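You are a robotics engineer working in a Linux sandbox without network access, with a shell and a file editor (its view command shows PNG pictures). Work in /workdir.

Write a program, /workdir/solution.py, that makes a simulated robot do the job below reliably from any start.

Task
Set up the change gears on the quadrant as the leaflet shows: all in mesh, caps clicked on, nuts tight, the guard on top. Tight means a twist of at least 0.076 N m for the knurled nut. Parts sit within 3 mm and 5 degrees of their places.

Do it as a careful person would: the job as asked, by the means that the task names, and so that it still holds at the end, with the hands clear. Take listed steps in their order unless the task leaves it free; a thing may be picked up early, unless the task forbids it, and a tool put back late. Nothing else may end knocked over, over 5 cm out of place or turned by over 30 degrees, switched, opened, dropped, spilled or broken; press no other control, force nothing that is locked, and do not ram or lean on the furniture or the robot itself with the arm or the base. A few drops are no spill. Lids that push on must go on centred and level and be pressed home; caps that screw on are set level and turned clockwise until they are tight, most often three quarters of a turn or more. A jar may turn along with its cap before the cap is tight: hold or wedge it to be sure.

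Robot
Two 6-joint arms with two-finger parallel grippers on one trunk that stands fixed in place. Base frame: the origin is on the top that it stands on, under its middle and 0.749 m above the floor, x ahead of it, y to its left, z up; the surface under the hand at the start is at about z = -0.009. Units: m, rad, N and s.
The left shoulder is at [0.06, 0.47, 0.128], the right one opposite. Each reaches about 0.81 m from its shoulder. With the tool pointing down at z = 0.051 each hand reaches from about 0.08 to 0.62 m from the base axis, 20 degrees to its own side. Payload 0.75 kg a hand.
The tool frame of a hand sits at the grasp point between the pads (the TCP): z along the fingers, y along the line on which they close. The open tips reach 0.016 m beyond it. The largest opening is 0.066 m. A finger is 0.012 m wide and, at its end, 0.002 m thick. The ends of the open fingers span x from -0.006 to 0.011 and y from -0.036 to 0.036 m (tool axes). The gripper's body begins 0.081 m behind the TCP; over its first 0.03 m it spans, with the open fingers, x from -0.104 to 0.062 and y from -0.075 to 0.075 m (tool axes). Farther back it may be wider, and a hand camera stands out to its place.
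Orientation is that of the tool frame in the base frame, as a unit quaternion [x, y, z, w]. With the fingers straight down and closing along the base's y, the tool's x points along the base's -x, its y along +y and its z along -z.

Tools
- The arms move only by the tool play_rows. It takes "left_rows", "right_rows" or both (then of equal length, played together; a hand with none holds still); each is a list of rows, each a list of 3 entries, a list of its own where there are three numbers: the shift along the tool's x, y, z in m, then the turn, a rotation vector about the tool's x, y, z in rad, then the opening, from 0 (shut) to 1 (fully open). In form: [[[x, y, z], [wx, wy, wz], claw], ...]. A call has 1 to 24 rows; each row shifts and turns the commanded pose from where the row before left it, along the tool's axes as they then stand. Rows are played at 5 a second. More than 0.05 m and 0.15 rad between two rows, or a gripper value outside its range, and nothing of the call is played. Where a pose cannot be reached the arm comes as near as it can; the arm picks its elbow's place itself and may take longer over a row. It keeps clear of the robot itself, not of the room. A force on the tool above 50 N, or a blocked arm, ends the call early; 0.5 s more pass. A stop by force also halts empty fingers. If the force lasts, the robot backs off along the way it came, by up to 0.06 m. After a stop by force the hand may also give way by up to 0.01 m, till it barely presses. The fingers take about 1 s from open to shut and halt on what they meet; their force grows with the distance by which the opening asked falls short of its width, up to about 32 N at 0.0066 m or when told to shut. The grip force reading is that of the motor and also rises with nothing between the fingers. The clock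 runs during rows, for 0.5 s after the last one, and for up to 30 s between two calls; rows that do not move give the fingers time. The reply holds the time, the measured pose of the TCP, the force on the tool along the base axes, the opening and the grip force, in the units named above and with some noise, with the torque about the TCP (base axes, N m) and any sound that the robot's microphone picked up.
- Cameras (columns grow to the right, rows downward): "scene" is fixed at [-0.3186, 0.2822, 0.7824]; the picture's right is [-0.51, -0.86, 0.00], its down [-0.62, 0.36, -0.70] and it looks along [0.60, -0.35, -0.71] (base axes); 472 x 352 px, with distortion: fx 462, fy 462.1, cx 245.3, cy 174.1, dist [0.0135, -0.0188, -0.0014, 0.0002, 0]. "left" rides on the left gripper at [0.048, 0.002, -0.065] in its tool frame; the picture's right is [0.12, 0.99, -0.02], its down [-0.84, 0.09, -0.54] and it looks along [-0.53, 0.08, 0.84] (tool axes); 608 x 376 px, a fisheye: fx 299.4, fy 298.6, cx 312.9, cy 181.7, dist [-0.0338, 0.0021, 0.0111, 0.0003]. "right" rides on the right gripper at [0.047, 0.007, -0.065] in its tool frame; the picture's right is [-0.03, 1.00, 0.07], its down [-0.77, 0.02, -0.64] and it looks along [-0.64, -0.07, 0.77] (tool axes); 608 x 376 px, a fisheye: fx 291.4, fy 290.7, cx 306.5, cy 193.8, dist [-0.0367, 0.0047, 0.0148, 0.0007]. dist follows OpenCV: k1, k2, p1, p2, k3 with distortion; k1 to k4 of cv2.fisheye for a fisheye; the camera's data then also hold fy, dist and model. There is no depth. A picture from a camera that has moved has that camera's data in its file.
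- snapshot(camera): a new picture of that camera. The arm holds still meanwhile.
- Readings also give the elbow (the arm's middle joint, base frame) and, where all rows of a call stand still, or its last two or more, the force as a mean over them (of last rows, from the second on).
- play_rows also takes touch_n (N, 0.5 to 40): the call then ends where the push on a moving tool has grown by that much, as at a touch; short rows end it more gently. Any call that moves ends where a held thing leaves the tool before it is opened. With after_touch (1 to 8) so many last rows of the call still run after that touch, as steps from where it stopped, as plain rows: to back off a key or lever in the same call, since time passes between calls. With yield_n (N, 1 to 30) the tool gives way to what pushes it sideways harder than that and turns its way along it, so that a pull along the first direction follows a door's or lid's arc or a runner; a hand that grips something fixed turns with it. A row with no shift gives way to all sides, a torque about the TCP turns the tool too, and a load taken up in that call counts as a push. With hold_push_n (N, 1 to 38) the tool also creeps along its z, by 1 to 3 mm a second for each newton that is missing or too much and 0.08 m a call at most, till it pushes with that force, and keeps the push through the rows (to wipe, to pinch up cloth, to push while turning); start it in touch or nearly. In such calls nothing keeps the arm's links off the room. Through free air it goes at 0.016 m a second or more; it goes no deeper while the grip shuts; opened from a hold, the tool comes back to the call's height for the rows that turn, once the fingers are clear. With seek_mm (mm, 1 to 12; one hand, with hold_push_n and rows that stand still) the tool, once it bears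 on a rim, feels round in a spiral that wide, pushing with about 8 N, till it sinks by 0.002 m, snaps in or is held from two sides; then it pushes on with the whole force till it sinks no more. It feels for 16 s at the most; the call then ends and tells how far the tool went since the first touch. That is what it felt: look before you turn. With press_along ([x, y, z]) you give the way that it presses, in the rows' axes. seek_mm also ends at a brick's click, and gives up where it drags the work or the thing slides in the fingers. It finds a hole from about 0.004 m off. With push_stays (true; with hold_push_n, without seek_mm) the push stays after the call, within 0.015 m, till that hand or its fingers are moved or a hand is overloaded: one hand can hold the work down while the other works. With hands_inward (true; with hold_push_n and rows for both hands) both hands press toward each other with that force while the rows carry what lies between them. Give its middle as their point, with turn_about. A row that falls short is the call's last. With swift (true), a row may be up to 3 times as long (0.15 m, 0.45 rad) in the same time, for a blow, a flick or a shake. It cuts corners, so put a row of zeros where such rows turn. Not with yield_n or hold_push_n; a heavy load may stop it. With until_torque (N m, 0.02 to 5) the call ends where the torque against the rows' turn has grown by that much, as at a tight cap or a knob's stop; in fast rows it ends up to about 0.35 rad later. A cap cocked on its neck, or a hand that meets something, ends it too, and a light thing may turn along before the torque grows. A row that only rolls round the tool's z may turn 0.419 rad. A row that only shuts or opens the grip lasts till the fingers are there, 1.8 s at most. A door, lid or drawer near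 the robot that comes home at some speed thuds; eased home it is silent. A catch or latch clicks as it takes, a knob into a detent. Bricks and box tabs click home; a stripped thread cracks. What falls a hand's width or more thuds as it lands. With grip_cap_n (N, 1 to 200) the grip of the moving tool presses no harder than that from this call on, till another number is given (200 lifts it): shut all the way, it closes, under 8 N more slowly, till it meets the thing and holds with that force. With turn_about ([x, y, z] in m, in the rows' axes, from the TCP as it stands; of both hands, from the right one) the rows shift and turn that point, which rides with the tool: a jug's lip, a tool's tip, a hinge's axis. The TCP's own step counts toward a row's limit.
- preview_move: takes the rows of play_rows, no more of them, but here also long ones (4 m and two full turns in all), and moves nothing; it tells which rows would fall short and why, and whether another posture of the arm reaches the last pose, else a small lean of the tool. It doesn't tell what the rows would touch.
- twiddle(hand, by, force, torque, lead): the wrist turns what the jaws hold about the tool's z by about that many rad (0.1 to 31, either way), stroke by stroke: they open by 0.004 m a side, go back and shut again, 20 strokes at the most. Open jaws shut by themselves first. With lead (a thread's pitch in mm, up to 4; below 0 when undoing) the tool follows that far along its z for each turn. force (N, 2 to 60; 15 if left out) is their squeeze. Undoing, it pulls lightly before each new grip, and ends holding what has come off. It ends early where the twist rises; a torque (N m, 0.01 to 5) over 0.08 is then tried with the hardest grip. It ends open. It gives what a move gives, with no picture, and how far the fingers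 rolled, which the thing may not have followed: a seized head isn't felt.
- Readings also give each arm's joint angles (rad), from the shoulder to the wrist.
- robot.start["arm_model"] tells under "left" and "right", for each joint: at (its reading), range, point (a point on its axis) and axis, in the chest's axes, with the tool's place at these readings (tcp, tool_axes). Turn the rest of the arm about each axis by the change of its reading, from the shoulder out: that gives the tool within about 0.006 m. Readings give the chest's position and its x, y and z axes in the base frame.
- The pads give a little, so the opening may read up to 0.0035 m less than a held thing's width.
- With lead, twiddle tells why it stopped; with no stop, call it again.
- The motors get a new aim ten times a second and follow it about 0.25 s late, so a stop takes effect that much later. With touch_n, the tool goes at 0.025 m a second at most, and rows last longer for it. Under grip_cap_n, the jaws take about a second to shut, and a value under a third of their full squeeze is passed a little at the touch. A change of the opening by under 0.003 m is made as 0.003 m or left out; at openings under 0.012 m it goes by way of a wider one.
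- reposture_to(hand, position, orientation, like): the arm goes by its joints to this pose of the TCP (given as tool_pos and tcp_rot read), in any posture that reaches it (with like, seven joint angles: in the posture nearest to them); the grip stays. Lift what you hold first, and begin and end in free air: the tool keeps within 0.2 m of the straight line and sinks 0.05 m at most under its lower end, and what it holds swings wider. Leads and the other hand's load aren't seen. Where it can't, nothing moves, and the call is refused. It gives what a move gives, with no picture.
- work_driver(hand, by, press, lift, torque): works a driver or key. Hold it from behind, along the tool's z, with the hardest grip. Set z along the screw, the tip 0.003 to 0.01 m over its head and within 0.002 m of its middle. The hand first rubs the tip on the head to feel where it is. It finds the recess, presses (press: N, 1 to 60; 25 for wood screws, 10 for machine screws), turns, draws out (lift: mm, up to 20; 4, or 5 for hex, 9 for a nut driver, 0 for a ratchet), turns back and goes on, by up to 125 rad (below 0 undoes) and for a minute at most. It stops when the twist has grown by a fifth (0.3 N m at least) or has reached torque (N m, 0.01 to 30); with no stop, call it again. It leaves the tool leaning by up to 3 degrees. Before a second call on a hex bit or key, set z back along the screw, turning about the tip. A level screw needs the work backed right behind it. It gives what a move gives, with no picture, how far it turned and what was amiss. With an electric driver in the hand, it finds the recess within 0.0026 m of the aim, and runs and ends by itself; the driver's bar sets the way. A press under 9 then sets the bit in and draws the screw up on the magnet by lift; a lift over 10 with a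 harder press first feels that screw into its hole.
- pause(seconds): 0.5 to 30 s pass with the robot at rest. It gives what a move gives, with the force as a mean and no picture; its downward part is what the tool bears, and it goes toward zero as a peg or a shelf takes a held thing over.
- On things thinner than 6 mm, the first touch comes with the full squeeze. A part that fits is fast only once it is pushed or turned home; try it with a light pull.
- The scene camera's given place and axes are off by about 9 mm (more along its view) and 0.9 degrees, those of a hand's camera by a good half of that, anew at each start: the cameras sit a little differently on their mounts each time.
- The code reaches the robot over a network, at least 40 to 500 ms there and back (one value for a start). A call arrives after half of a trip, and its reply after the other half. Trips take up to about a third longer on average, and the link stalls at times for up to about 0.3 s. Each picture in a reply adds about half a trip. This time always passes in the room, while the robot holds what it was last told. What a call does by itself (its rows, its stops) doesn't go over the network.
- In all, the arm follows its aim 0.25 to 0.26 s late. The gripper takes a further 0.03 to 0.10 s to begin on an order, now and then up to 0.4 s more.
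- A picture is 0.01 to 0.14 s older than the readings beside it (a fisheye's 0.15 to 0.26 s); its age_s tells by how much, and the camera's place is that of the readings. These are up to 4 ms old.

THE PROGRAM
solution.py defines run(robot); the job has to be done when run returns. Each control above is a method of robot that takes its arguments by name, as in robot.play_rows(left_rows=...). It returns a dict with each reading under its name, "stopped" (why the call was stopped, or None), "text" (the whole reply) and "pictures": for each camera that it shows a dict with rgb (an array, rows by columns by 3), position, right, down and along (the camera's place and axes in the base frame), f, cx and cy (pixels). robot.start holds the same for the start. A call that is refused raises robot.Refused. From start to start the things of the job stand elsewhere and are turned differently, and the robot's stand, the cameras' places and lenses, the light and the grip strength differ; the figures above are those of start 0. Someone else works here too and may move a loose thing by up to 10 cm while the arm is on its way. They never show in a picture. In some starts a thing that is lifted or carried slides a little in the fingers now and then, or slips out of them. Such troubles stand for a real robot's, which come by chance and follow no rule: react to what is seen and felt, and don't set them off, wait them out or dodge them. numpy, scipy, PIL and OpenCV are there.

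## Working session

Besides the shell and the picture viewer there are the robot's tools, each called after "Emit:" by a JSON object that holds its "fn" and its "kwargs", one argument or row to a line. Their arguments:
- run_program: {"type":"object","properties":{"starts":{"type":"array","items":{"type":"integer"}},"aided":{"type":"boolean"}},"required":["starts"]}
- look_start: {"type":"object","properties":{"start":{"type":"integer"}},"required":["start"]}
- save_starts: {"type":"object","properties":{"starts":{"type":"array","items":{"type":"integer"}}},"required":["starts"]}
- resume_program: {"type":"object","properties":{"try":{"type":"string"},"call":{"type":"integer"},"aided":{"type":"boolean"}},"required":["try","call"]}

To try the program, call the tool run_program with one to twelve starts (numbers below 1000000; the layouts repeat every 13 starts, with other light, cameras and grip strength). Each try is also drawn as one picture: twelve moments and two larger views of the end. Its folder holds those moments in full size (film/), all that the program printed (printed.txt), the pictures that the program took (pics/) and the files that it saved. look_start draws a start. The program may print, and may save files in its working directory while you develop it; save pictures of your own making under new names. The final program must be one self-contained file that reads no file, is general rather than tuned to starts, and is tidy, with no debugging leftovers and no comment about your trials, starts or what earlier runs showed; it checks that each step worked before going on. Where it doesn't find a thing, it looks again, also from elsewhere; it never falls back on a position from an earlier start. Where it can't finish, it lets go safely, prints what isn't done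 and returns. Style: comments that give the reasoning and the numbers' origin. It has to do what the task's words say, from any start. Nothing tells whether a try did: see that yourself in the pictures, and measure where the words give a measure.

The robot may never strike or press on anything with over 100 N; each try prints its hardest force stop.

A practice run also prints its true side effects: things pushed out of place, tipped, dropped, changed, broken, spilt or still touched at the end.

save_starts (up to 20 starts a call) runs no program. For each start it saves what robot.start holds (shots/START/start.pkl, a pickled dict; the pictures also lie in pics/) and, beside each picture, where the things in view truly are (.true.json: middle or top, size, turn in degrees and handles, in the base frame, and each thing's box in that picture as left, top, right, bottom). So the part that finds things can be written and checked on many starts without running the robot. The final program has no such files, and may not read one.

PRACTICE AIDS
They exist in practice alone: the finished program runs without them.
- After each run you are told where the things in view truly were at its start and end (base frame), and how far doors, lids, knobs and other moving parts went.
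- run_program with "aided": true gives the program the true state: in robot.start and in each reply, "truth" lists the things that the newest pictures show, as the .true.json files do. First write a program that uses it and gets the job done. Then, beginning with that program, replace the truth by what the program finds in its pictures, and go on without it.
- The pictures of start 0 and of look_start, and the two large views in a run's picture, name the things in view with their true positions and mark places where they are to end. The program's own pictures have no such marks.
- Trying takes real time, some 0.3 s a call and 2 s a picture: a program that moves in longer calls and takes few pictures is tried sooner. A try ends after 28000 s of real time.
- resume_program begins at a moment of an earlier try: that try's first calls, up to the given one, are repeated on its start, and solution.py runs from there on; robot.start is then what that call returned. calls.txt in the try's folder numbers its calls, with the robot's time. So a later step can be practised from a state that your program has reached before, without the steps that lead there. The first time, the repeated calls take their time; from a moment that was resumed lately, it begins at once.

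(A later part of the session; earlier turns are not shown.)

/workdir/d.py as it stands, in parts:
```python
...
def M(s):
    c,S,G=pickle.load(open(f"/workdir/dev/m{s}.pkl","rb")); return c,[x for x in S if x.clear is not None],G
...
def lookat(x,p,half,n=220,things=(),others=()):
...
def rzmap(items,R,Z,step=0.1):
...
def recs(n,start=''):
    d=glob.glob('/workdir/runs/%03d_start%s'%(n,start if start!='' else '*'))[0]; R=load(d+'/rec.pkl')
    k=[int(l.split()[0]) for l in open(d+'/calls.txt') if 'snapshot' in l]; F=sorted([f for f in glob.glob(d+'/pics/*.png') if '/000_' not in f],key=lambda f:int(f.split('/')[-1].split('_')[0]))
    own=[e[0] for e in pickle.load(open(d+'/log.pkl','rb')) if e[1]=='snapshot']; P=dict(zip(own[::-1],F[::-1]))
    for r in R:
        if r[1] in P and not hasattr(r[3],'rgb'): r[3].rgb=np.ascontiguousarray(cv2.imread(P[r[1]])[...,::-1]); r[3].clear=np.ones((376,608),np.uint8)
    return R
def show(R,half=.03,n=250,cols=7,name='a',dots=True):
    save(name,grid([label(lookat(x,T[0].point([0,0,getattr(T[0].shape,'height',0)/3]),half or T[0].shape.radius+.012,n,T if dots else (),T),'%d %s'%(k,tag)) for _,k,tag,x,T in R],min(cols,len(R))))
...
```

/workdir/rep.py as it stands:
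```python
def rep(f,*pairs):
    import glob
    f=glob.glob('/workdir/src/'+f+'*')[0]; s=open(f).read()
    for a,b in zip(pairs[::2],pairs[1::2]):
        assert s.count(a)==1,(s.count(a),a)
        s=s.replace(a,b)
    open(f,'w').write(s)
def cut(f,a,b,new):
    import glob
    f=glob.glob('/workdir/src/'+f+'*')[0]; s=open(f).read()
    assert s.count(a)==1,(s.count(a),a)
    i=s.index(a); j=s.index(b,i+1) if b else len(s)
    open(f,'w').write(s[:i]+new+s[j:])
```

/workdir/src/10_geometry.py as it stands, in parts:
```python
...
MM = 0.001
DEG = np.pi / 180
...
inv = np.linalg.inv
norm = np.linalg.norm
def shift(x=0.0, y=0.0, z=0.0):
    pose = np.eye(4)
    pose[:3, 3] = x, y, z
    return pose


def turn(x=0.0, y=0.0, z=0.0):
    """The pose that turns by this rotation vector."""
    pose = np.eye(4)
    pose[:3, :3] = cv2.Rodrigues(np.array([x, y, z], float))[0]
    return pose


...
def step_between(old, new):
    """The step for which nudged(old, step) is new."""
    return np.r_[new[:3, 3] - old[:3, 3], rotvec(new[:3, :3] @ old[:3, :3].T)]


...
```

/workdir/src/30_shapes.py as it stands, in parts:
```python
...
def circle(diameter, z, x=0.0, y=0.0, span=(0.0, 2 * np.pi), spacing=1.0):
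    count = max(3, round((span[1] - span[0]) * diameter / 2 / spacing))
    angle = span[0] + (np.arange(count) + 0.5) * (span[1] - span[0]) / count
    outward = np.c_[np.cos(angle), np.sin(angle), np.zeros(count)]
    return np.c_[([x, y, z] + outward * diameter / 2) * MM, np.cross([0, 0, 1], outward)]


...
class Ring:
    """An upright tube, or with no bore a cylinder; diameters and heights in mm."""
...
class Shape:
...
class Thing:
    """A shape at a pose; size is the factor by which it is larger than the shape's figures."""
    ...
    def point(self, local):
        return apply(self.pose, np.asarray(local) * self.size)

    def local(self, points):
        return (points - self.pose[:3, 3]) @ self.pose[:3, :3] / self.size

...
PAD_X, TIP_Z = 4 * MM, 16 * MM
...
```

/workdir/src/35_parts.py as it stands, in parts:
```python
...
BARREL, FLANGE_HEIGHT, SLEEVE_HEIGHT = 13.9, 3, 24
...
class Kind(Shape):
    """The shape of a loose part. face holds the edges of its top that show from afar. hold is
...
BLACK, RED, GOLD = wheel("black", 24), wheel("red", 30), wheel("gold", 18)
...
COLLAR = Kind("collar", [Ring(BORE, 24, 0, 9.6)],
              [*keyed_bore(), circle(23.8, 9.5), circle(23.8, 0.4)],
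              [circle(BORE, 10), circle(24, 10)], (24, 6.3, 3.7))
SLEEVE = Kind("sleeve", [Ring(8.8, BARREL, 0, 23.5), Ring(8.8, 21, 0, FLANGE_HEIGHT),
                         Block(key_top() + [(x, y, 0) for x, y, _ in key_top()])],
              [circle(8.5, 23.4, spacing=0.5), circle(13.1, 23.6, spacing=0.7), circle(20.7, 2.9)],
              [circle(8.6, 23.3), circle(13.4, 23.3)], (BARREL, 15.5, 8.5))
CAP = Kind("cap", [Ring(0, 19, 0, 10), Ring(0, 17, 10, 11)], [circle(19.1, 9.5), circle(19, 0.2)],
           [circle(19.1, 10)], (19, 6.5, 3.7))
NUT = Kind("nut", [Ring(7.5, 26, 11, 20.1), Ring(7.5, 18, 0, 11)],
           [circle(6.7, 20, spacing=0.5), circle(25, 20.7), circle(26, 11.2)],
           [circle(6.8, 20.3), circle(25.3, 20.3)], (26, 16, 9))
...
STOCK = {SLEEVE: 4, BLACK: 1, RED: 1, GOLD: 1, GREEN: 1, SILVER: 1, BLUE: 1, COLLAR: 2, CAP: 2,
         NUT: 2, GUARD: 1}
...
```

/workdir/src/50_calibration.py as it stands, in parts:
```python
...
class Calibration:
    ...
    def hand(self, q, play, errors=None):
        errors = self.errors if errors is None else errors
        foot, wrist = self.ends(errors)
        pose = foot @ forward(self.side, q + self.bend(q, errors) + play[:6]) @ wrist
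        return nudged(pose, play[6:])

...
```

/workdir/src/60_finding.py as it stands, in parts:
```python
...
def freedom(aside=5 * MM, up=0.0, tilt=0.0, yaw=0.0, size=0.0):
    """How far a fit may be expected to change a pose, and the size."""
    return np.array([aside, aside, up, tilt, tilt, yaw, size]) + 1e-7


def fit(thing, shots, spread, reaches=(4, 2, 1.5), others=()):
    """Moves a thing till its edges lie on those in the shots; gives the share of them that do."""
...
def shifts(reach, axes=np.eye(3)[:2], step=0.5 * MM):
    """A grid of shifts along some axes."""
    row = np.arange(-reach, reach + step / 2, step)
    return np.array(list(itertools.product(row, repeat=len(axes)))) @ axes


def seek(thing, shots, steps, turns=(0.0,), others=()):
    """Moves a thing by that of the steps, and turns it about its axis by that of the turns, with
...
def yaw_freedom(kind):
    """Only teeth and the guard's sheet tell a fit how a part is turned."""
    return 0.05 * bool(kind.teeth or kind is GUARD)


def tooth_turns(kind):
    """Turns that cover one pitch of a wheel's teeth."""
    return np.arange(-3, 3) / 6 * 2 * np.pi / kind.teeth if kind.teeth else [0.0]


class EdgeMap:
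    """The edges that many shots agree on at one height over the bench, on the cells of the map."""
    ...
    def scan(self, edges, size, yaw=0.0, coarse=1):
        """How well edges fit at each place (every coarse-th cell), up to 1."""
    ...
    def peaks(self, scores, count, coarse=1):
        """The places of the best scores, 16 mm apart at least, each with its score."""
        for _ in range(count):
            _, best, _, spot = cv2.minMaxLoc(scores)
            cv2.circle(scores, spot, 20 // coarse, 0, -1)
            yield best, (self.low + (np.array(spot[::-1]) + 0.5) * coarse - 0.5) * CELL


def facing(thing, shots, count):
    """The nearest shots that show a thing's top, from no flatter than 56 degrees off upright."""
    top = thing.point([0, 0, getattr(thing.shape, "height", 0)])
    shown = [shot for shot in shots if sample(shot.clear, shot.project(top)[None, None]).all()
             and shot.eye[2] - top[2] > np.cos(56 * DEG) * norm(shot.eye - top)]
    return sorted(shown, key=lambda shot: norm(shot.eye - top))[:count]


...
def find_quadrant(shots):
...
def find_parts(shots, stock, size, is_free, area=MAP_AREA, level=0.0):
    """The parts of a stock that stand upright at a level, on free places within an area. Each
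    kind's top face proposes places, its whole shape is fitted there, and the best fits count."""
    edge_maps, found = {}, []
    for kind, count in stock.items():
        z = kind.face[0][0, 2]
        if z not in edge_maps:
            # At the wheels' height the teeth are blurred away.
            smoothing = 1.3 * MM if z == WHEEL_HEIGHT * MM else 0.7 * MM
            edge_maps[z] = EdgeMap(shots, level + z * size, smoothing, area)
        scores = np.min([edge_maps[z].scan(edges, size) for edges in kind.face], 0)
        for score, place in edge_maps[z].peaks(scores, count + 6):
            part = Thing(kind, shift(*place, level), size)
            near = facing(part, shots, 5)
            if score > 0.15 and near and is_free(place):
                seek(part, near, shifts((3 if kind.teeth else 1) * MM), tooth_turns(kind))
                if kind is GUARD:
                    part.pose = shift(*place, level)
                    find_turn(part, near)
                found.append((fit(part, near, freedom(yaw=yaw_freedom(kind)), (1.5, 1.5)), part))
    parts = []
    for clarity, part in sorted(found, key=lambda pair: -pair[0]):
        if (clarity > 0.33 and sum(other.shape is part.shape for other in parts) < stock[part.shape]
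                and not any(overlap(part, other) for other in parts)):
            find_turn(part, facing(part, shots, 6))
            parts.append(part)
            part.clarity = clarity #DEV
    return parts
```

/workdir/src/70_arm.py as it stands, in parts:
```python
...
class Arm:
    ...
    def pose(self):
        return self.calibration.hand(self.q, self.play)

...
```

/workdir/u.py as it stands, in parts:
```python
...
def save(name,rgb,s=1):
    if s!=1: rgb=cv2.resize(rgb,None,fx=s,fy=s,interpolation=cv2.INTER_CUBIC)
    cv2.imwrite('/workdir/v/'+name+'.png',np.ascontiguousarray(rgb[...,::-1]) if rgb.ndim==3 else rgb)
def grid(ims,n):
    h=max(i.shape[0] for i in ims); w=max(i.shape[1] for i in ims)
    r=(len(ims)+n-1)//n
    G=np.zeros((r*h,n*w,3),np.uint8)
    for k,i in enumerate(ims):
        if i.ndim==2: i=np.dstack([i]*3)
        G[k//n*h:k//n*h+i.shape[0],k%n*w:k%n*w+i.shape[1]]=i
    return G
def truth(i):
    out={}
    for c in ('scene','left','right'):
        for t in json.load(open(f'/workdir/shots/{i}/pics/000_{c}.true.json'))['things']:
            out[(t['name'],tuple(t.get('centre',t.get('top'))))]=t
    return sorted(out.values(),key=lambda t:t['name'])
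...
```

```bash
cd /workdir && ./sm 24
```

```text
== 024_start0
138 slee1 n65 F7 c52 R3 k33 R3 z0
203 slee2 n58 F8 c48 R1 S@18 S@10 z-1
261 slee3 n59 F4 c1 R0 TR265(sleeve is not where it was) R0 z-1
320 slee4 n589 F11 c48 stock333 R5/24 k17 k29 R6/24 S@22 S@22 S@22 S@22 S@14 S@10 RE418(sleeve won't go down) S@17 S@15 S@15 S@14 S@13 S@11 RE474(sleeve won't go down) S@14 S@12 S@11 S@11 S@10 S@9 RE516(sleeve won't go down) TR516(sleeve won't go down) R6/24 R5/24 S@17 S@16 S@16 S@13 S@8 S@4 RE585(sleeve won't go down) S@13 S@11 S@10 S@9 S@9 S@8 RE633(sleeve won't go down) S@15 S@14 S@14 S@14 S@14 S@14 RE678(sleeve won't go down) TR678(sleeve won't go down) R5/24 S@18 S@17 S@16 S@15 S@12 S@8 RE751(sleeve won't go down) S@15 S@14 S@13 S@13 S@12 S@12 RE795(sleeve won't go down) S@18 S@18 S@18 S@17 S@18 S@18 RE839(sleeve won't go down) TR839(sleeve won't go down) R5/24 S@16 S@16 S@15 S@14 S@11 z-0
909 blac1 n49 F6 c60 k33 L1 z0
958 red2 n56 F6 c61 k17 k33 R1 z0
1014 gold3 n48 F5 c47 k27 R1 z0
1062 gree4 n77 F6 c65 k26 L5 R1 z1
1139 silv2 n47 F7 c64 k34 L3 z0
1186 blue3 n58 F8 c73 k13 k34 L2/12 S@8 S@5 z1
1244 coll1 n53 F6 c61 k70 R2 z2
1297 coll4 n73 F4 c55 k20 L5 R1 z2
1370 cap2 n63 F3 c60 R1 z2 z0
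1433 cap3 n47 F4 c62 R1 z2 z0
1480 nut1 n93 F4 c59 R0 z7 z5 z5 z4 z3 z2 z1 z0
1573 nut4 n89 F7 c60 R0 z6 z5 z4 z4 z3 z2 z1 z0
1662 guarp n59 F8 c38 R3/12 k41 R3/12 S@10 z0?46
== 024_start3
138 slee1 n59 F6 c47 R3/12 S@6 z1
197 slee2 n115 F9 c50 R3/12 k26 R2/12 S@27 S@16 S@16 S@15 S@15 S@14 RE267(sleeve won't go down) S@14 S@12 S@11 S@6 z-0
312 slee3 n64 F6 c51 R0 S@16 z0
376 slee4 n68 F7 c53 R1 k35 R1 S@4 z-2
444 blac1 n62 F7 c53 k16 k33 L2 z0
506 red2 n51 F5 c71 k22 L2 z1
557 gold3 n56 F5 c63 k44 L2 z-0
613 gree4 n59 F6 c72 k34 L1 z1
672 silv2 n46 F5 c59 k37 R3 z1
718 blue3 n55 F8 c73 k26 R2 S@10 z1
773 coll1 n45 F5 c59 k50 L1 z2
818 coll4 n57 F4 c54 k34 R2 z2
875 cap2 n58 F4 c44 L1 z2 z1
933 cap3 n59 F4 c45 R1 S@8 z2 z1
992 nut1 n162 F6 c6 L2 TR1002(nut is not where it was) R4 L0 z8 z7 z6 z5 z5 z4 z3 z2 z1 z1
1154 nut4 n136 F6 c64 stock1173 R0 z7 z6 z5 z5 z4 z3 z2 z1 z0
1290 guarp n50 F6 c45 L1 z0
== 024_start4
138 slee1 n75 F5 c52 R1 k6 k6 k20 R1 S@24 z1
213 slee2 n44 F4 c50 R1 z1
257 slee3 n83 F4 c51 R1 k6 k10 k10 k15 k16 k18 R1 z1
340 slee4 n68 F5 c51 R1 k27 R1 z1
408 blac1 n62 F8 c59 k12 k17 k19 R1 z0
470 red2 n61 F5 c69 k19 L2 z1
531 gold3 n61 F5 c58 k15 k28 R1 z-1
592 gree4 n63 F5 c68 k4 k21 L3/12 z1
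655 silv2 n51 F4 c68 k41 R2 z1
706 blue3 n68 F10 c67 k25 L2 S@10 S@9 S@7 S@2 z1
774 coll1 n41 F6 c59 k55 L2 z2
815 coll4 n84 F4 c49 k27 L10/24 R2 z2
899 cap2 n64 F6 c46 L1 z2 z1
963 cap3 n54 F8 c50 R1 z2 z1
1017 nut1 n98 F4 c63 R0 z5 z6 z5 z4 z3 z2 z1 z0
1115 nut4 n98 F6 c68 R0 z5 z6 z5 z4 z3 z2 z1 z1
1213 guarp n47 F4 c39 L2 S@11 z0
== 024_start6
138 slee1 n77 F6 c48 L3/12 k24 L3/12 S@22 S@22 S@18 S@15 S@12 S@4 z-1
215 slee2 n65 F3 c47 R6/24 k38 R6/24 S@17 S@6 z1
280 slee3 n71 F5 c46 R2/12 S@15 S@11 S@7 z0
351 slee4 n59 F9 c51 R2/12 S@24 z-1
410 blac1 n105 F7 c42 k12 k31 L6/24 TR440(ded pose is now measured one) k1 k6 k33 stock471 L1 z0
515 red2 n62 F4 c62 k4 k14 k1 k14 k25 L2 z1
577 gold3 n50 F4 c53 k31 L2 z-1
627 gree4 n52 F5 c61 k34 L0 S@20 z1
679 silv2 n73 F4 c62 k33 R5 L1 z0
752 blue3 n46 F9 c63 k35 L1 z1
798 coll1 n123 F9 c40 k32 L3/12 S@10 S@9 S@8 S@8 S@7 S@7 RE841(collar won't go down) S@10 S@9 S@9 S@9 S@9 S@9 RE878(collar won't go down) S@10 S@9 S@9 S@9 S@9 S@9 RE912(collar won't go down) TR912(collar won't go down) FORCE921
```

```bash
cd /workdir && ls runs/024_start0 | head -50; ls runs/024_start0/film; ls runs | tail -8; cat runs/024_start0/printed.txt | tail -5; df -h /workdir | tail -1; du -sh runs
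```

```text
calls.txt
ck1014.pkl
ck1062.pkl
ck1139.pkl
ck1186.pkl
ck1244.pkl
ck1297.pkl
ck1370.pkl
ck138.pkl
ck1433.pkl
ck1480.pkl
ck1573.pkl
ck1662.pkl
ck1721.pkl
ck203.pkl
ck261.pkl
ck265.pkl
ck320.pkl
ck516.pkl
ck678.pkl
ck839.pkl
ck909.pkl
ck958.pkl
film
film.png
log.pkl
pics
printed.txt
rec.pkl
solution.py
survey.pkl
trace.txt
00_0s.png
01_49s.png
02_122s.png
03_231s.png
04_442s.png
05_677s.png
06_927s.png
07_1142s.png
08_1564s.png
09_1931s.png
10_2504s.png
11_2720s.png
020_start0
021_start0
022_start0
023_start0
024_start0
024_start3
024_start4
024_start6
sleeve on stud 4: the sleeve won't go down
sleeve on stud 4: the sleeve won't go down
sleeve on stud 4: the sleeve won't go down
DONE
calls 1724 real 2541 cpu 144 mem 489
/dev/vda        252G  6.4G   75G   8% /
4.6G	runs
```

```bash
cd /workdir && ./tl 24 0 840 909 110 | awk '!(($2=="down") && (last==$1)) {print} {if($2=="down") last=$1}'
```

```text
843 held 0.63 0.63 [0.46 -0.13 -0.53 5.83 23.18 -4.46]
848 PLAN sleeve right 4.79 lean 24.0 [0.55 -0.12] [0.29 -0.11 0.01]
852 examine sleeve 0.62 0.39
852 turn 0.28 -5.0
854 examine sleeve 0.64 0.45
856 settle 0 [1.79 -0.06 2.19 0. -0. -0.]
857 low [0.37 -1.17 -1.61 0. -0. -0.]
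858 low [-0.68 -1.8 -1.24 0. -0. -0.]
859 examine sleeve 0.49 0.53
860 shut 13.91 12.5
862 held 0.49 0.58 [0.85 -0.15 -0.57 -9.37 70.75 3.74]
866 settle 0 [-0.03 -0.09 -1.18 -0. -0. 0.]
867 held 0.64 0.64 [-0.12 0.04 0.19 -5.05 -1.27 2.69]
868 settle 0 [0.46 0.35 -0.55 0. 0. 0.]
870 settle 1 [-0. 0.3 0.35 -0. 0. 0.]
870 down inf [0.09 -0.25 33.67 2.15 -3.3 -2.76] 0.0
871 down 32.27 [0.58 0.12 33.12 3.25 -4.48 -2.92] 0.6
872 down 30.87 [0.5 0.3 31.58 3.13 -4.51 -2.68] 0.7
873 down 29.47 [0.95 0.72 30.1 3.34 -4.85 -3.06] 1.1
874 down 28.07 [0.7 0.22 28.75 3.57 -5.28 -3.22] 1.8
875 down 26.67 [0.38 -0.14 27.6 3.17 -4.63 -3.72] 1.4
876 down 25.27 [0.75 0.13 26.05 2.8 -4.29 -4.41] 0.6
877 down 23.87 [0.32 -0.3 24.63 3.41 -4.77 -4.36] 1.3
878 down 22.47 [0.63 -0.01 22.59 2.58 -5.25 -3.7] 1.7
879 down 21.07 [0.58 -0.19 21.69 3.13 -5.74 -3.2] 0.1
880 down 19.67 [0.57 -0.13 20.81 4.73 -6.62 -3.51] 0.7
881 down 18.27 [0.59 -0.05 19.56 5.49 -7.38 -3.5] 1.7
882 down 16.87 [0.52 -0.05 18.43 4.83 -7.06 -3.41] 1.3
883 down 15.47 [0.72 -0.02 17.46 4.6 -7.53 -2.68] 1.1
884 down 14.07 [0.82 0.25 16.48 5.03 -8.22 -1.37] 3.8
884 STIR 0.4
885 down 15.98 [0.83 0.11 16.25 1.08 -10.32 -2.17] 1.9
886 down 14.58 [0.82 0.21 16.12 1.8 -11.56 0.2] 4.3
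886 STIR 0.4
887 down 15.62 [0.98 0.2 15.97 2.67 -7.89 2.01] 0.1
888 down 14.22 [0.85 0.26 15.69 3.52 -7.66 0.83] 2.7
889 down 12.82 [0.9 0.22 15.48 4.5 -9.11 1.88] 4.4
889 STIR 0.7
890 down 14.98 [0.82 0.49 15.21 3.51 -6.23 4.41] -0.3
891 down 13.58 [0.8 0.38 14.43 2.9 -7.26 3.66] 1.5
892 down 12.18 [0.87 0.38 13.89 3.45 -9.2 5.84] 4.8
892 STIR 0.7
893 down 13.39 [1.11 0.5 12.82 4.13 -7.84 3.68] -0.3
894 down 11.42 [1.4 0.48 12.22 5.97 -9.59 3.26] 1.5
895 down 10.02 [0.93 0.6 11.3 5.59 -9.82 3.53] 1.6
896 down 8.62 [0.93 0.51 10.91 4.65 -9.81 3.26] 6.1
896 STIR 1.0
897 down 10.41 [1.39 0.51 9.3 4.66 -8.17 -0.64] -0.5
898 down 7.9 [1.51 0.64 7.76 5.3 -9.22 -1.85] -0.2
899 down 6.36 [1.27 0.61 6.37 3.27 -7.97 -1.41] 1.2
900 down 4.96 [1.53 0.66 4.98 1.99 -7.16 -1.88] 1.2
901 down 3.56 [1.2 0.7 3.66 0.57 -6.37 -1.15] 0.6
902 down 2.16 [1.49 0.76 3.11 0.78 -6.25 -2.07] 2.4
903 down 0.76 [1.58 0.82 2.53 4.07 -7.68 -4.] 3.1
904 down -0.64 [1.37 0.67 1.42 3.85 -7.25 -4.58] 4.0
905 held 0.53 0.56 [-0.93 -0.17 -0.11 4.82 -10.17 -2.36]
909 stud 0.61 0.61 [0.43 -0.08 -0.23 -0. -0. 0.]
909 CHECKPOINT t=1395
909 STEP black wheel on stud 1
```

```bash
cd /workdir && cat > /tmp/a.py <<'E'
exec(open('d.py').read())
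R=[r for s in (0,3,6) for r in recs(24,s) if r[2]=='held' and r[4][0].shape is SLEEVE]
print(len(R))
R=R[::4][:14]
show(R,.02,250,7)
E
python /tmp/a.py
```

```text
59
```

View /workdir/v/a.png

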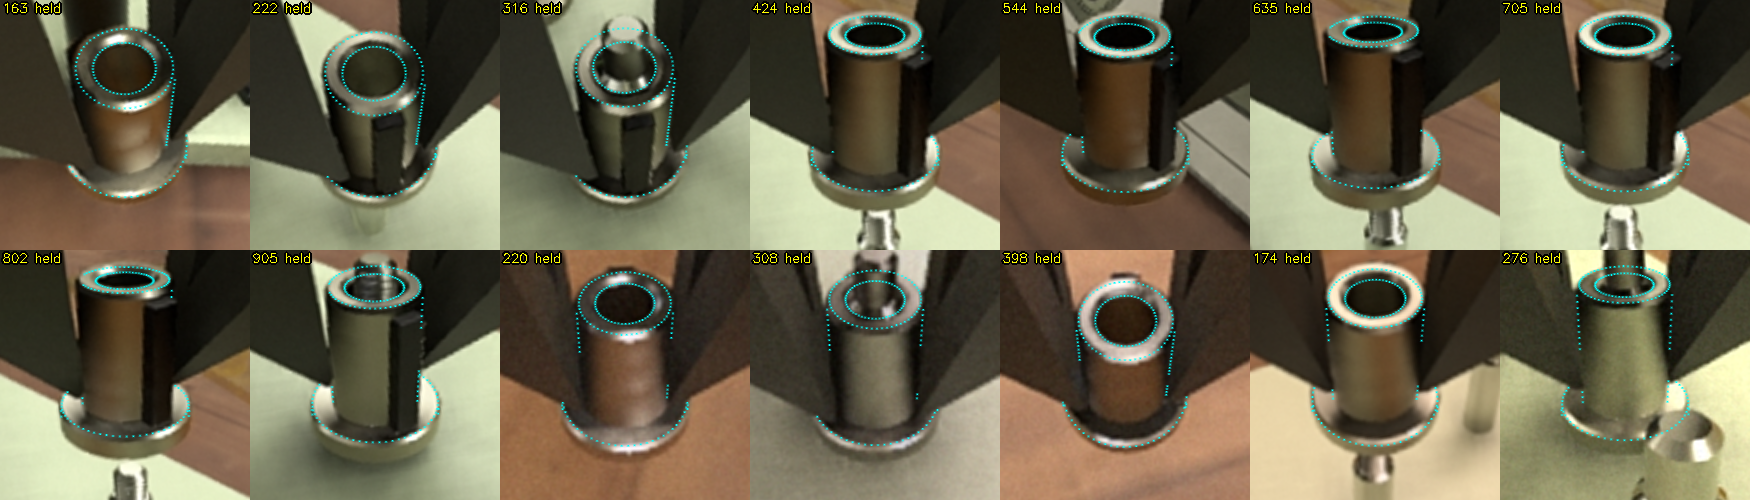

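```bash
cd /workdir && cat > /tmp/a.py <<'E'
exec(open('d.py').read())
c,S,G=M(1)
q=find_quadrant(S); size=q.size
print([t for t in truth(1) if 'gold' in t['name']])
area=np.array([[.1,.2],[.32,.4]])
e=EdgeMap(S,.01*size,1.3*MM)
sc=[e.scan(x,size) for x in GOLD.face]; m=np.min(sc,0)
P=list(e.peaks(m.copy(),14)); print([(round(a,2),b) for a,b in P])
e=EdgeMap(S,.01*size,1.3*MM,area)
sc=[e.scan(x,size) for x in GOLD.face]
for s_ in sc+[np.min(sc,0)]: print([(round(a,2),b*100) for a,b in e.peaks(s_.copy(),3)])
place=min([b for a,b in e.peaks(sc[0].copy(),4)],key=lambda b:norm(b-[.21,.30]))
p=Thing(GOLD,shift(*place),size); near=facing(p,S,5)
seek(p,near,shifts(3*MM),tooth_turns(GOLD)); print(fit(p,near,freedom(yaw=.05),(1.5,1.5)))
save('a',grid([lookat(x,p.point([0,0,.005]),.04,260,[p] if d else ()) for d in (0,) for x in near],5))
E
python /tmp/a.py
```

```text
[{'name': 'gold change wheel', 'centre': [0.217, 0.301, 0.001], 'size': [0.029, 0.029, 0.01], 'yaw': -174.0, 'tilt': 0, 'foot_top_z': [-0.004, 0.005]}]
[(0.82, array([ 0.27, -0.27])), (0.72, array([ 0.41, -0.26])), (0.66, array([ 0.09, -0.03])), (0.53, array([ 0.12, -0.18])), (0.52, array([0.13, 0.01])), (0.49, array([0.25, 0.05])), (0.47, array([0.18, 0.03])), (0.46, array([0.21, 0.3 ])), (0.42, array([ 0.24, -0.18])), (0.4, array([ 0.31, -0.17])), (0.36, array([ 0.36, -0.48])), (0.34, array([0.31, 0.44])), (0.34, array([0.33, 0.11])), (0.29, array([0.31, 0.42]))]
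[(0.87, array([11.52, 24.08])), (0.82, array([21.2 , 30.16])), (0.66, array([11.36, 25.68]))]
[(0.5, array([21.2 , 30.88])), (0.31, array([11.92, 25.84])), (0.21, array([10.96, 23.92]))]
[(0.46, array([21.12, 30.16])), (0.27, array([12.  , 25.68])), (0.2, array([11.04, 23.92]))]
0.7259669684912999
```

View /workdir/v/a.png

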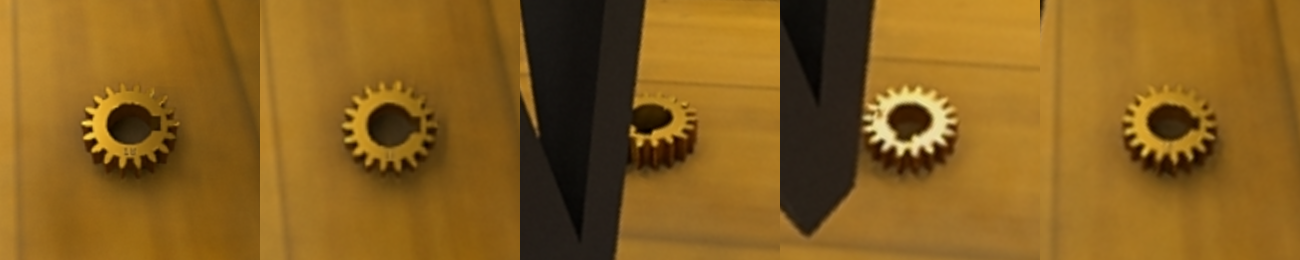

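```bash
cd /workdir && cat > /tmp/a.py <<'E'
exec(open('d.py').read())
R=[r for s in (0,3,4,6) for r in recs(24,s) if r[2]=='ex' and r[4][0].shape is SLEEVE and r[3].hand.pose[2,3]<.03]
print(len(R))
def el(r):
    e=r[4][0].local(r[3].eye)-[0,0,.015]; return np.degrees(np.arctan2(norm(e[:2]),e[2]))
R.sort(key=el)
def test(edges,solids=None,rs=(4,2,1.5)):
    sh=Shape(solids or SLEEVE.solids,edges); out=[]
    for r in R:
        x,t=r[3],r[4][0]; p=Thing(sh,t.pose.copy(),t.size)
        fit(p,[x],freedom(),rs); a=p.pose.copy()
        c=fit(p,[x],freedom(1*MM,.5*MM,.02),rs); c=fit(p,[x],freedom(1*MM,.5*MM,.02),rs); c=fit(p,[x],freedom(1*MM,.5*MM,.02),rs)
        d=x.hand.pose[:3,:3].T@step_between(a,p.pose)[3:]
        out.append((c*100,d[0]*1000,d[1]*1000))
    o=np.array(out); print('c',o[:,0].round().astype(int)); print('x',o[:,1].round().astype(int)); print('y',o[:,2].round().astype(int),'rms',np.sqrt((o[:,1:]**2).mean(0)))
print(np.array([el(r) for r in R]).round().astype(int))
test([SLEEVE.edges])
test([SLEEVE.edges,circle(21,.3)])
ims=[]
for sub in (R[:len(R)//2],R[-6:]):
    im,pk=rzmap([(r[4][0],r[3]) for r in sub],13,(-2,27)); print(pk); ims.append(im)
save('a',np.hstack(ims),2.5)
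E
python /tmp/a.py
```

```text
19
[29 30 30 30 31 31 32 33 33 43 43 43 44 44 54 55 55 55 56]
c [59 67 64 58 66 65 54 59 59 71 58 60 60 64 53 56 57 69 63]
x [  0   5  -9  -2  -4  -8   2 -13   1  10 -10   6  -2 -10   9   1  -5 -14  -7]
y [-32  -3   0  -3  16  13   6   5   6  48 -41  63  34  31   3  -3  -4  70  51] rms [ 7.46 31.79]
c [60 66 63 57 65 64 55 56 56 69 55 57 59 63 50 51 53 64 57]
x [  0   5  -9  -1  -5  -8  -3 -16   0   9 -10   7  -2 -11   8   1  -5 -14  -7]
y [-35  -5  -2  -2  13  11   2   2   6  45 -40  61  30  29   1  -3  -4  70  50] rms [ 7.83 30.91]
[(np.float64(8.6), np.float64(23.3), np.float64(0.63)), (np.float64(9.6), np.float64(24.4), np.float64(0.63)), (np.float64(12.6), np.float64(24.3), np.float64(0.6)), (np.float64(11.6), np.float64(21.1), np.float64(0.53)), (np.float64(14.0), np.float64(23.4), np.float64(0.53))]
[(np.float64(8.2), np.float64(23.1), np.float64(0.54)), (np.float64(9.6), np.float64(23.9), np.float64(0.54)), (np.float64(12.8), np.float64(23.7), np.float64(0.47)), (np.float64(0.0), np.float64(20.5), np.float64(0.46)), (np.float64(0.2), np.float64(19.5), np.float64(0.44))]
```

View /workdir/v/a.png

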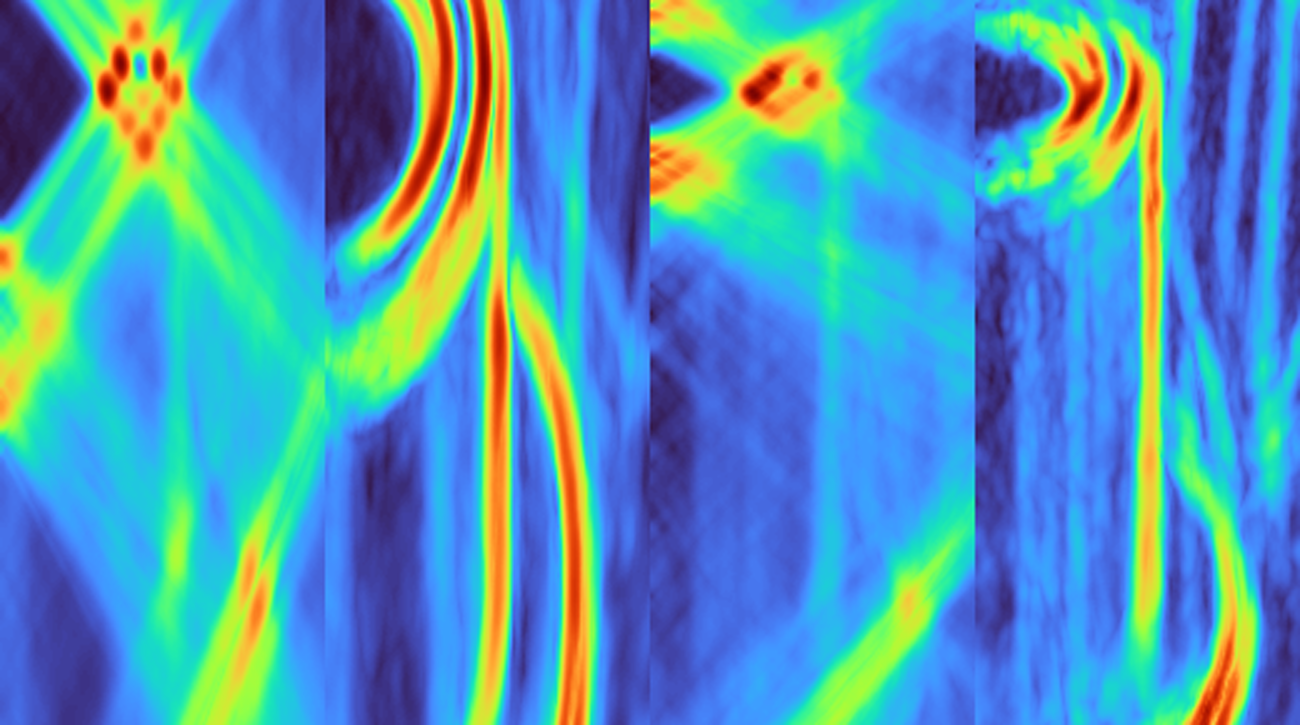

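```bash
cd /workdir && sed -i '/^test(\[SLEEVE.edges\])/,$d' /tmp/a.py && cat >> /tmp/a.py <<'E'
def top(sp=.7): return [circle(8.4,23.3,spacing=sp),circle(9.7,24,spacing=sp),circle(12.7,24,spacing=sp),circle(13.9,23.3,spacing=sp)]
test(top()+[circle(20.7,2.9)])
test(top(1.4)+[circle(20.7,2.9),circle(21,.3)])
test(top(1.4)+[circle(20.7,2.9),circle(21,.3),circle(14,3)])
sol=[Ring(8.4,BARREL,0,23.3),Ring(9.7,12.7,23,24,outlined=False),*SLEEVE.solids[1:]]
test(top(1.4)+[circle(20.2,3),circle(21,2.5),circle(21,.5),circle(14,3)],sol)
test(top(1.4)+[circle(20.2,3),circle(21,2.5),circle(21,.5),circle(14,3)],sol,(2,1.5,1))
E
python /tmp/a.py | grep -v '^x'
```

```text
19
[29 30 30 30 31 31 32 33 33 43 43 43 44 44 54 55 55 55 56]
c [65 79 74 75 74 76 59 72 74 78 66 63 73 76 68 61 68 70 57]
y [  8   5   9   4   5   7   6   4   4   7  22  11   9   2   6 -19   5   9 -12] rms [4.41 9.57]
c [62 76 71 69 71 72 59 65 67 74 62 59 70 72 62 53 61 64 52]
y [  2   3   5   4   5   9   1   4   5   6  19  10   7   2   5 -17   7   9 -10] rms [4.61 8.29]
c [60 73 67 71 74 70 56 63 64 71 58 55 67 70 59 51 58 61 51]
y [  2   2   5 -34 -39   9  -1   4   5   6  18  10   7   2   5 -17   7   9 -11] rms [ 4.77 14.28]
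c [59 72 64 66 70 70 54 61 65 67 56 52 61 66 55 54 58 61 48]
y [-19 -22 -16 -24 -32 -29 -14 -19 -23 -18 -11 -22 -10 -21  -7  -6  -8 -19 -23] rms [ 7.09 19.45]
c [57 68 63 62 62 65 52 59 60 64 54 50 58 63 52 53 55 58 45]
y [-13 -14 -11 -12  -8  -8  -8 -10  -9 -11   5  -9  -8 -19  -6  -6  -5 -20 -20] rms [ 5.59 11.45]
```

```bash
cd /workdir && for s in 0 3 4 6; do ./tr 24 $s | awk '$2=="STEP"{n=$3} $2=="held"{gsub(/[\[\]]/,""); d=sqrt($5*$5+$7*$7); if((d>1.2|| $9>35||$9<-35) && prev!="down" && prev!="RETRY" && prev!="CHECKPOINT") print '$s',n,prev,$0} {prev=$2}'; done | cut -c1-100; ./tl 24 6 428 445 150
```

```text
0 sleeve shut 217 held 0.5 0.5 -1.18 -0.23 -1.44 10.64 -81.85 -0.41
0 sleeve shut 368 held 0.64 0.64 0.75 -0.55 0.15 -13.68 45.06 6.55
0 sleeve shut 544 held 0.58 0.62 1.86 -0.17 -0.93 -6.64 70.92 2.52
0 sleeve shut 700 held 0.51 0.63 0.16 -0.12 -0.87 -10.04 70.04 3.9
0 sleeve shut 862 held 0.49 0.58 0.85 -0.15 -0.57 -9.37 70.75 3.74
3 sleeve shut 220 held 0.46 0.52 -2.82 -0.19 3.03 3.11 9.51 -0.6
3 sleeve shut 327 held 0.57 0.58 -1.67 -0.13 -0.54 9.12 -83.76 -0.39
3 black shut 472 held 0.24 0.53 -1.52 0.04 -0.19 1.47 0.02 -3.15
3 cap shut 893 held 0.34 0.44 -1.2 0.03 -1.19 -13.91 -157.87 1.29
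3 nut shut 1188 held 0.68 0.68 -1.1 0.06 -0.73 2.28 -9.51 0.
4 sleeve settle 300 held 0.48 0.51 -1.17 0.19 0.85 -0.9 -1.08 -0.01
4 sleeve settle 367 held 0.47 0.51 -1.22 0.28 1.12 -6.8 7.01 0.01
6 sleeve shut 169 held 0.51 0.51 -0.58 0.07 1.57 -3.3 72.76 0.48
6 sleeve shut 240 held 0.69 0.69 0.51 0.1 0.19 -4.66 66.95 1.57
6 sleeve shut 295 held 0.48 0.52 -0.31 -0.06 1.22 -6.97 76.14 1.15
429 examine black wheel 0.5 0.21
431 settle 0 [-0.46 -0.91 -0.14 -0. -0. -0.]
432 low [-0.65 -1.81 0.03 -0. -0. -0.]
433 low [-0.63 -1.36 0.68 -0. -0. -0.]
434 examine black wheel 0.48 0.79
435 shut 39.01 37.7
437 held 0.45 0.45 [-0.49 0.04 0.32 3.63 -10.43 -0.93]
440 ! play_rows heard: thud / stopped in row 21 (left hand): the held thing left the tool; the commanded pose is now the measured one
440 TROUBLE the left arm halted: stopped in row 21 (left hand): the held thing left the tool; the commanded pose is now the measured one
440 CHECKPOINT trouble t=766
```

```bash
cd /workdir && python - <<'E'
from rep import *
rep('35','''              [circle(8.5, 23.4, spacing=0.5), circle(13.1, 23.6, spacing=0.7), circle(20.7, 2.9)],
''','''              [circle(*rim, spacing=0.8) for rim in
               [(8.4, 23.3), (9.7, 24), (12.7, 24), (BARREL, 23.3), (20.7, 2.9)]],
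''')
rep('60','edge_maps[z].peaks(scores, count + 6)','edge_maps[z].peaks(scores, count + 14)')
E
cat > /tmp/a.py <<'E'
exec(open('d.py').read())
A=[r for s in (0,3,4,6) for r in recs(24,s) if r[2]=='ex' and r[3].hand.pose[2,3]<.035]
def el(r):
    e=r[4][0].local(r[3].eye)-[0,0,.015]; return np.degrees(np.arctan2(norm(e[:2]),e[2]))
def test(R,sh=None,rs=(4,2,1.5)):
    out=[]
    for r in R:
        x,t=r[3],r[4][0]; p=Thing(sh or t.shape,t.pose.copy(),t.size)
        fit(p,[x],freedom(yaw=yaw_freedom(t.shape)),rs); a=p.pose.copy()
        for _ in range(3): c=fit(p,[x],freedom(1*MM,.5*MM,.02,yaw_freedom(t.shape)),rs)
        d=x.hand.pose[:3,:3].T@step_between(a,p.pose)[3:]
        out.append((c*100,d[0]*1000,d[1]*1000))
    o=np.array(out); print('c',o[:,0].round().astype(int),'y',o[:,2].round().astype(int),'rms',np.sqrt((o[:,1:]**2).mean(0)))
def of(k): return sorted([r for r in A if r[4][0].shape is k],key=el)
E
cat /tmp/a.py > /tmp/b.py; cat >> /tmp/b.py <<'E'
ims=[]
for k in STOCK:
    R=of(k); print(k.name,end=' '); test(R)
for k in (CAP,COLLAR,NUT):
    im,pk=rzmap([(r[4][0],r[3]) for r in of(k)],15,(-2,24)); print([tuple(map(float,p)) for p in pk]); ims.append(im)
top=cv2.resize(np.hstack(ims),None,fx=1.8,fy=1.8)
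b=grid([lookat(x,T[0].point([0,0,.005]),.016,200) for _,k,tag,x,T in of(CAP)],8)
save('a',grid([top,b],1)[:top.shape[0]+200])
E
python /tmp/b.py
```

```text
sleeve c [65 79 75 74 74 76 60 72 74 78 67 62 73 76 67 60 68 71 58] y [  7   4   9   4   6   8   6   4   4   6  22  10   9   2   6 -18   5   8 -12] rms [4.63 9.28]
black wheel c [60 62 51 60 48] y [-4 -7  3  6 -6] rms [5.66 5.45]
red wheel c [64 67 76 75] y [ 0  0 -7 -4] rms [5.35 3.86]
gold wheel c [72 72 66 67] y [-5 -1  4 -6] rms [8.4  4.18]
green wheel c [70 74 61 67 73] y [5 1 1 4 0] rms [2.04 3.1 ]
silver wheel c [77 69 61 73 73] y [ -4  -2 -18   5  -7] rms [5.86 9.15]
blue wheel c [78 65 72 75] y [ 1 -1  0 -1] rms [2.03 1.08]
collar c [77 74 63 63 56 64 65 61 67 43] y [  8   0 -17  -5  -5  -3  -8  -7  -8 -10] rms [11.47  8.2 ]
cap c [68 65 75 75 63 72] y [ -8  -1 -10  -9 -15 -12] rms [7.24 9.85]
nut c [68 74 75 57 72 70 77] y [-9  0  2  7  6  4  3] rms [7.95 5.24]
guard c [44 54 44] y [ 5  0 11] rms [15.44  7.06]
[(19.0, 9.4, 0.47), (16.2, 11.2, 0.46), (0.0, 21.5, 0.33), (19.2, 0.6, 0.32), (23.6, 6.0, 0.26)]
[(14.6, 9.8, 0.51), (23.0, 10.2, 0.44), (0.0, 20.0, 0.33), (24.8, 2.2, 0.3), (14.8, 0.1, 0.26)]
[(8.0, 20.8, 0.67), (6.8, 19.7, 0.62), (24.8, 20.7, 0.59), (0.0, 14.9, 0.56), (0.0, 23.9, 0.41)]
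```

View /workdir/v/a.png

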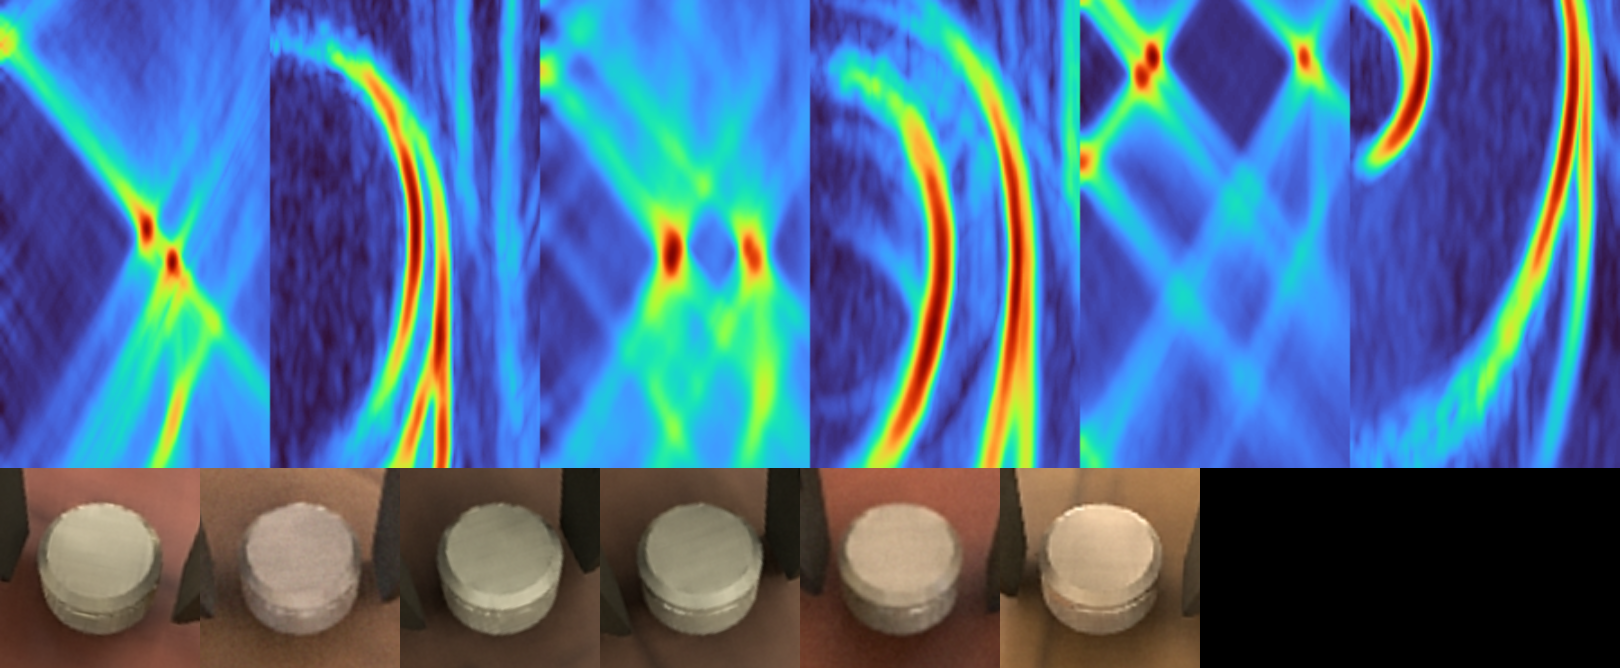

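```bash
cd /workdir && cat > /tmp/c.py <<'E'
exec(open('/tmp/a.py').read())
for k in (CAP,COLLAR,NUT): print(k.name,end=' '); test(of(k))
# first held shot after each take, started from the examined pose
out=collections.defaultdict(list)
for s in (0,3,4,6):
    R=recs(24,s)
    for a,b in zip(R,R[1:]):
        if a[2]=='ex' and b[2]=='held' and not a[4][0].shape.teeth:
            g=inv(a[3].hand.pose)@a[4][0].pose; g=shift(y=-g[1,3])@g; shot=b[3]; kind=a[4][0].shape
            part=Thing(kind,shot.hand.pose@g,a[4][0].size); pads,before=shot.hand.pose@shift(PAD_X,0,TIP_Z-kind.bite),part.pose
            spread=freedom(1*MM,.5*MM,.02,yaw_freedom(kind)); f0=fit(part,[shot],spread); p0=part.pose; F=[]
            for pivot in np.arange(-15,16,5)*DEG:
                part.pose=pads@turn(y=pivot)@inv(pads)@before
                seek(part,[shot],shifts(7*MM,pads[:3,[0,2]].T)); F.append((fit(part,[shot],spread,(2,1.5)),part.pose))
            f1,p1=max(F,key=lambda p:p[0]); d=[step_between(g,inv(shot.hand.pose)@p)*1000 for p in (p0,p1)]
            out[kind.name].append('%.0f/%.0f(%.0f,%.0f)'%(f0*100,f1*100,d[0][4],d[1][4]))
for k,v in out.items(): print(k,*v)
E
python /tmp/c.py; python - <<'E'
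from rep import *
rep('35','''CAP = Kind("cap", [Ring(0, 19, 0, 10), Ring(0, 17, 10, 11)], [circle(19.1, 9.5), circle(19, 0.2)],
           [circle(19.1, 10)], (19, 6.5, 3.7))''','''CAP = Kind("cap", [Ring(0, 19, 0, 9.5), Ring(0, 16.2, 9.5, 11)],
           [circle(16.2, 11), circle(19, 9.4), circle(19, 0.3)], [circle(19.1, 10)], (19, 6.5, 3.7))''',
'[circle(6.7, 20, spacing=0.5), circle(25, 20.7), circle(26, 11.2)]','[circle(6.8, 19.8), circle(8, 20.8), circle(24.9, 20.7), circle(26, 11.2)]',
'circle(23.8, 9.5), circle(23.8, 0.4)]','circle(23.1, 10), circle(24, 9.4, spacing=2), circle(23.8, 0.4)]')
E
python /tmp/c.py
```

```text
cap c [68 65 75 75 63 72] y [ -8  -1 -10  -9 -15 -12] rms [7.24 9.85]
collar c [77 74 63 63 56 64 65 61 67 43] y [  8   0 -17  -5  -5  -3  -8  -7  -8 -10] rms [11.47  8.2 ]
nut c [68 74 75 57 72 70 77] y [-9  0  2  7  6  4  3] rms [7.95 5.24]
sleeve 62/62(4,1) 69/70(5,-42) 64/64(3,3) 61/66(-12,8) 64/68(-20,5) 42/65(-18,7) 63/65(12,6) 67/68(8,-28) 43/62(-27,17) 68/68(5,-47) 65/65(3,-47) 65/65(6,4) 74/74(3,3) 69/69(9,8) 71/69(6,-26) 63/63(8,6) 65/65(12,11) 68/70(11,8) 71/70(1,-33)
collar 61/60(-4,-0) 55/51(-3,11) 62/63(-8,-6) 60/60(-9,-6) 54/53(12,65) 59/59(-21,-21) 59/59(-22,-23) 62/63(-8,-6) 50/51(-19,49)
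cap 61/62(-11,-7) 70/70(-8,-8) 34/49(-7,-158) 45/38(-2,-2) 46/45(-4,-166) 50/54(-8,-63)
nut 70/70(2,0) 69/69(-3,-1) 58/58(-1,-3) 70/71(-1,-3) 68/68(-10,-9) 66/66(-10,-58) 74/74(-14,-16)
guard 38/39(-10,-7) 45/45(-13,-87) 47/42(13,-71)
cap c [70 65 73 70 68 72] y [-2  0 -4  0 -7 -6] rms [5.31 4.26]
collar c [70 68 64 64 62 65 67 60 66 52] y [ 11   0 -10  -3  -1   5  -1   1   2  -1] rms [6.32 5.15]
nut c [74 80 78 58 78 76 80] y [-9 -2  0  3  3  2  1] rms [3.87 3.93]
sleeve 62/62(4,1) 69/70(5,-42) 64/64(3,3) 61/66(-12,8) 64/68(-20,5) 42/65(-18,7) 63/65(12,6) 67/68(8,-28) 43/62(-27,17) 68/68(5,-47) 65/65(3,-47) 65/65(6,4) 74/74(3,3) 69/69(9,8) 71/69(6,-26) 63/63(8,6) 65/65(12,11) 68/70(11,8) 71/70(1,-33)
collar 67/67(7,8) 63/62(0,0) 60/61(-8,-2) 64/64(-0,2) 63/62(-0,-2) 61/61(-12,-12) 55/57(-28,-31) 65/66(-1,-2) 58/58(-5,-4)
cap 66/66(6,5) 69/70(3,3) 50/59(2,-8) 52/52(2,2) 55/54(-7,-9) 57/56(-4,-3)
nut 75/75(-0,1) 74/75(-4,-3) 60/60(-2,-3) 72/72(-2,-5) 72/73(-12,-12) 73/73(-10,-10) 78/78(-15,-14)
guard 38/39(-10,-7) 45/45(-13,-87) 47/42(13,-71)
```

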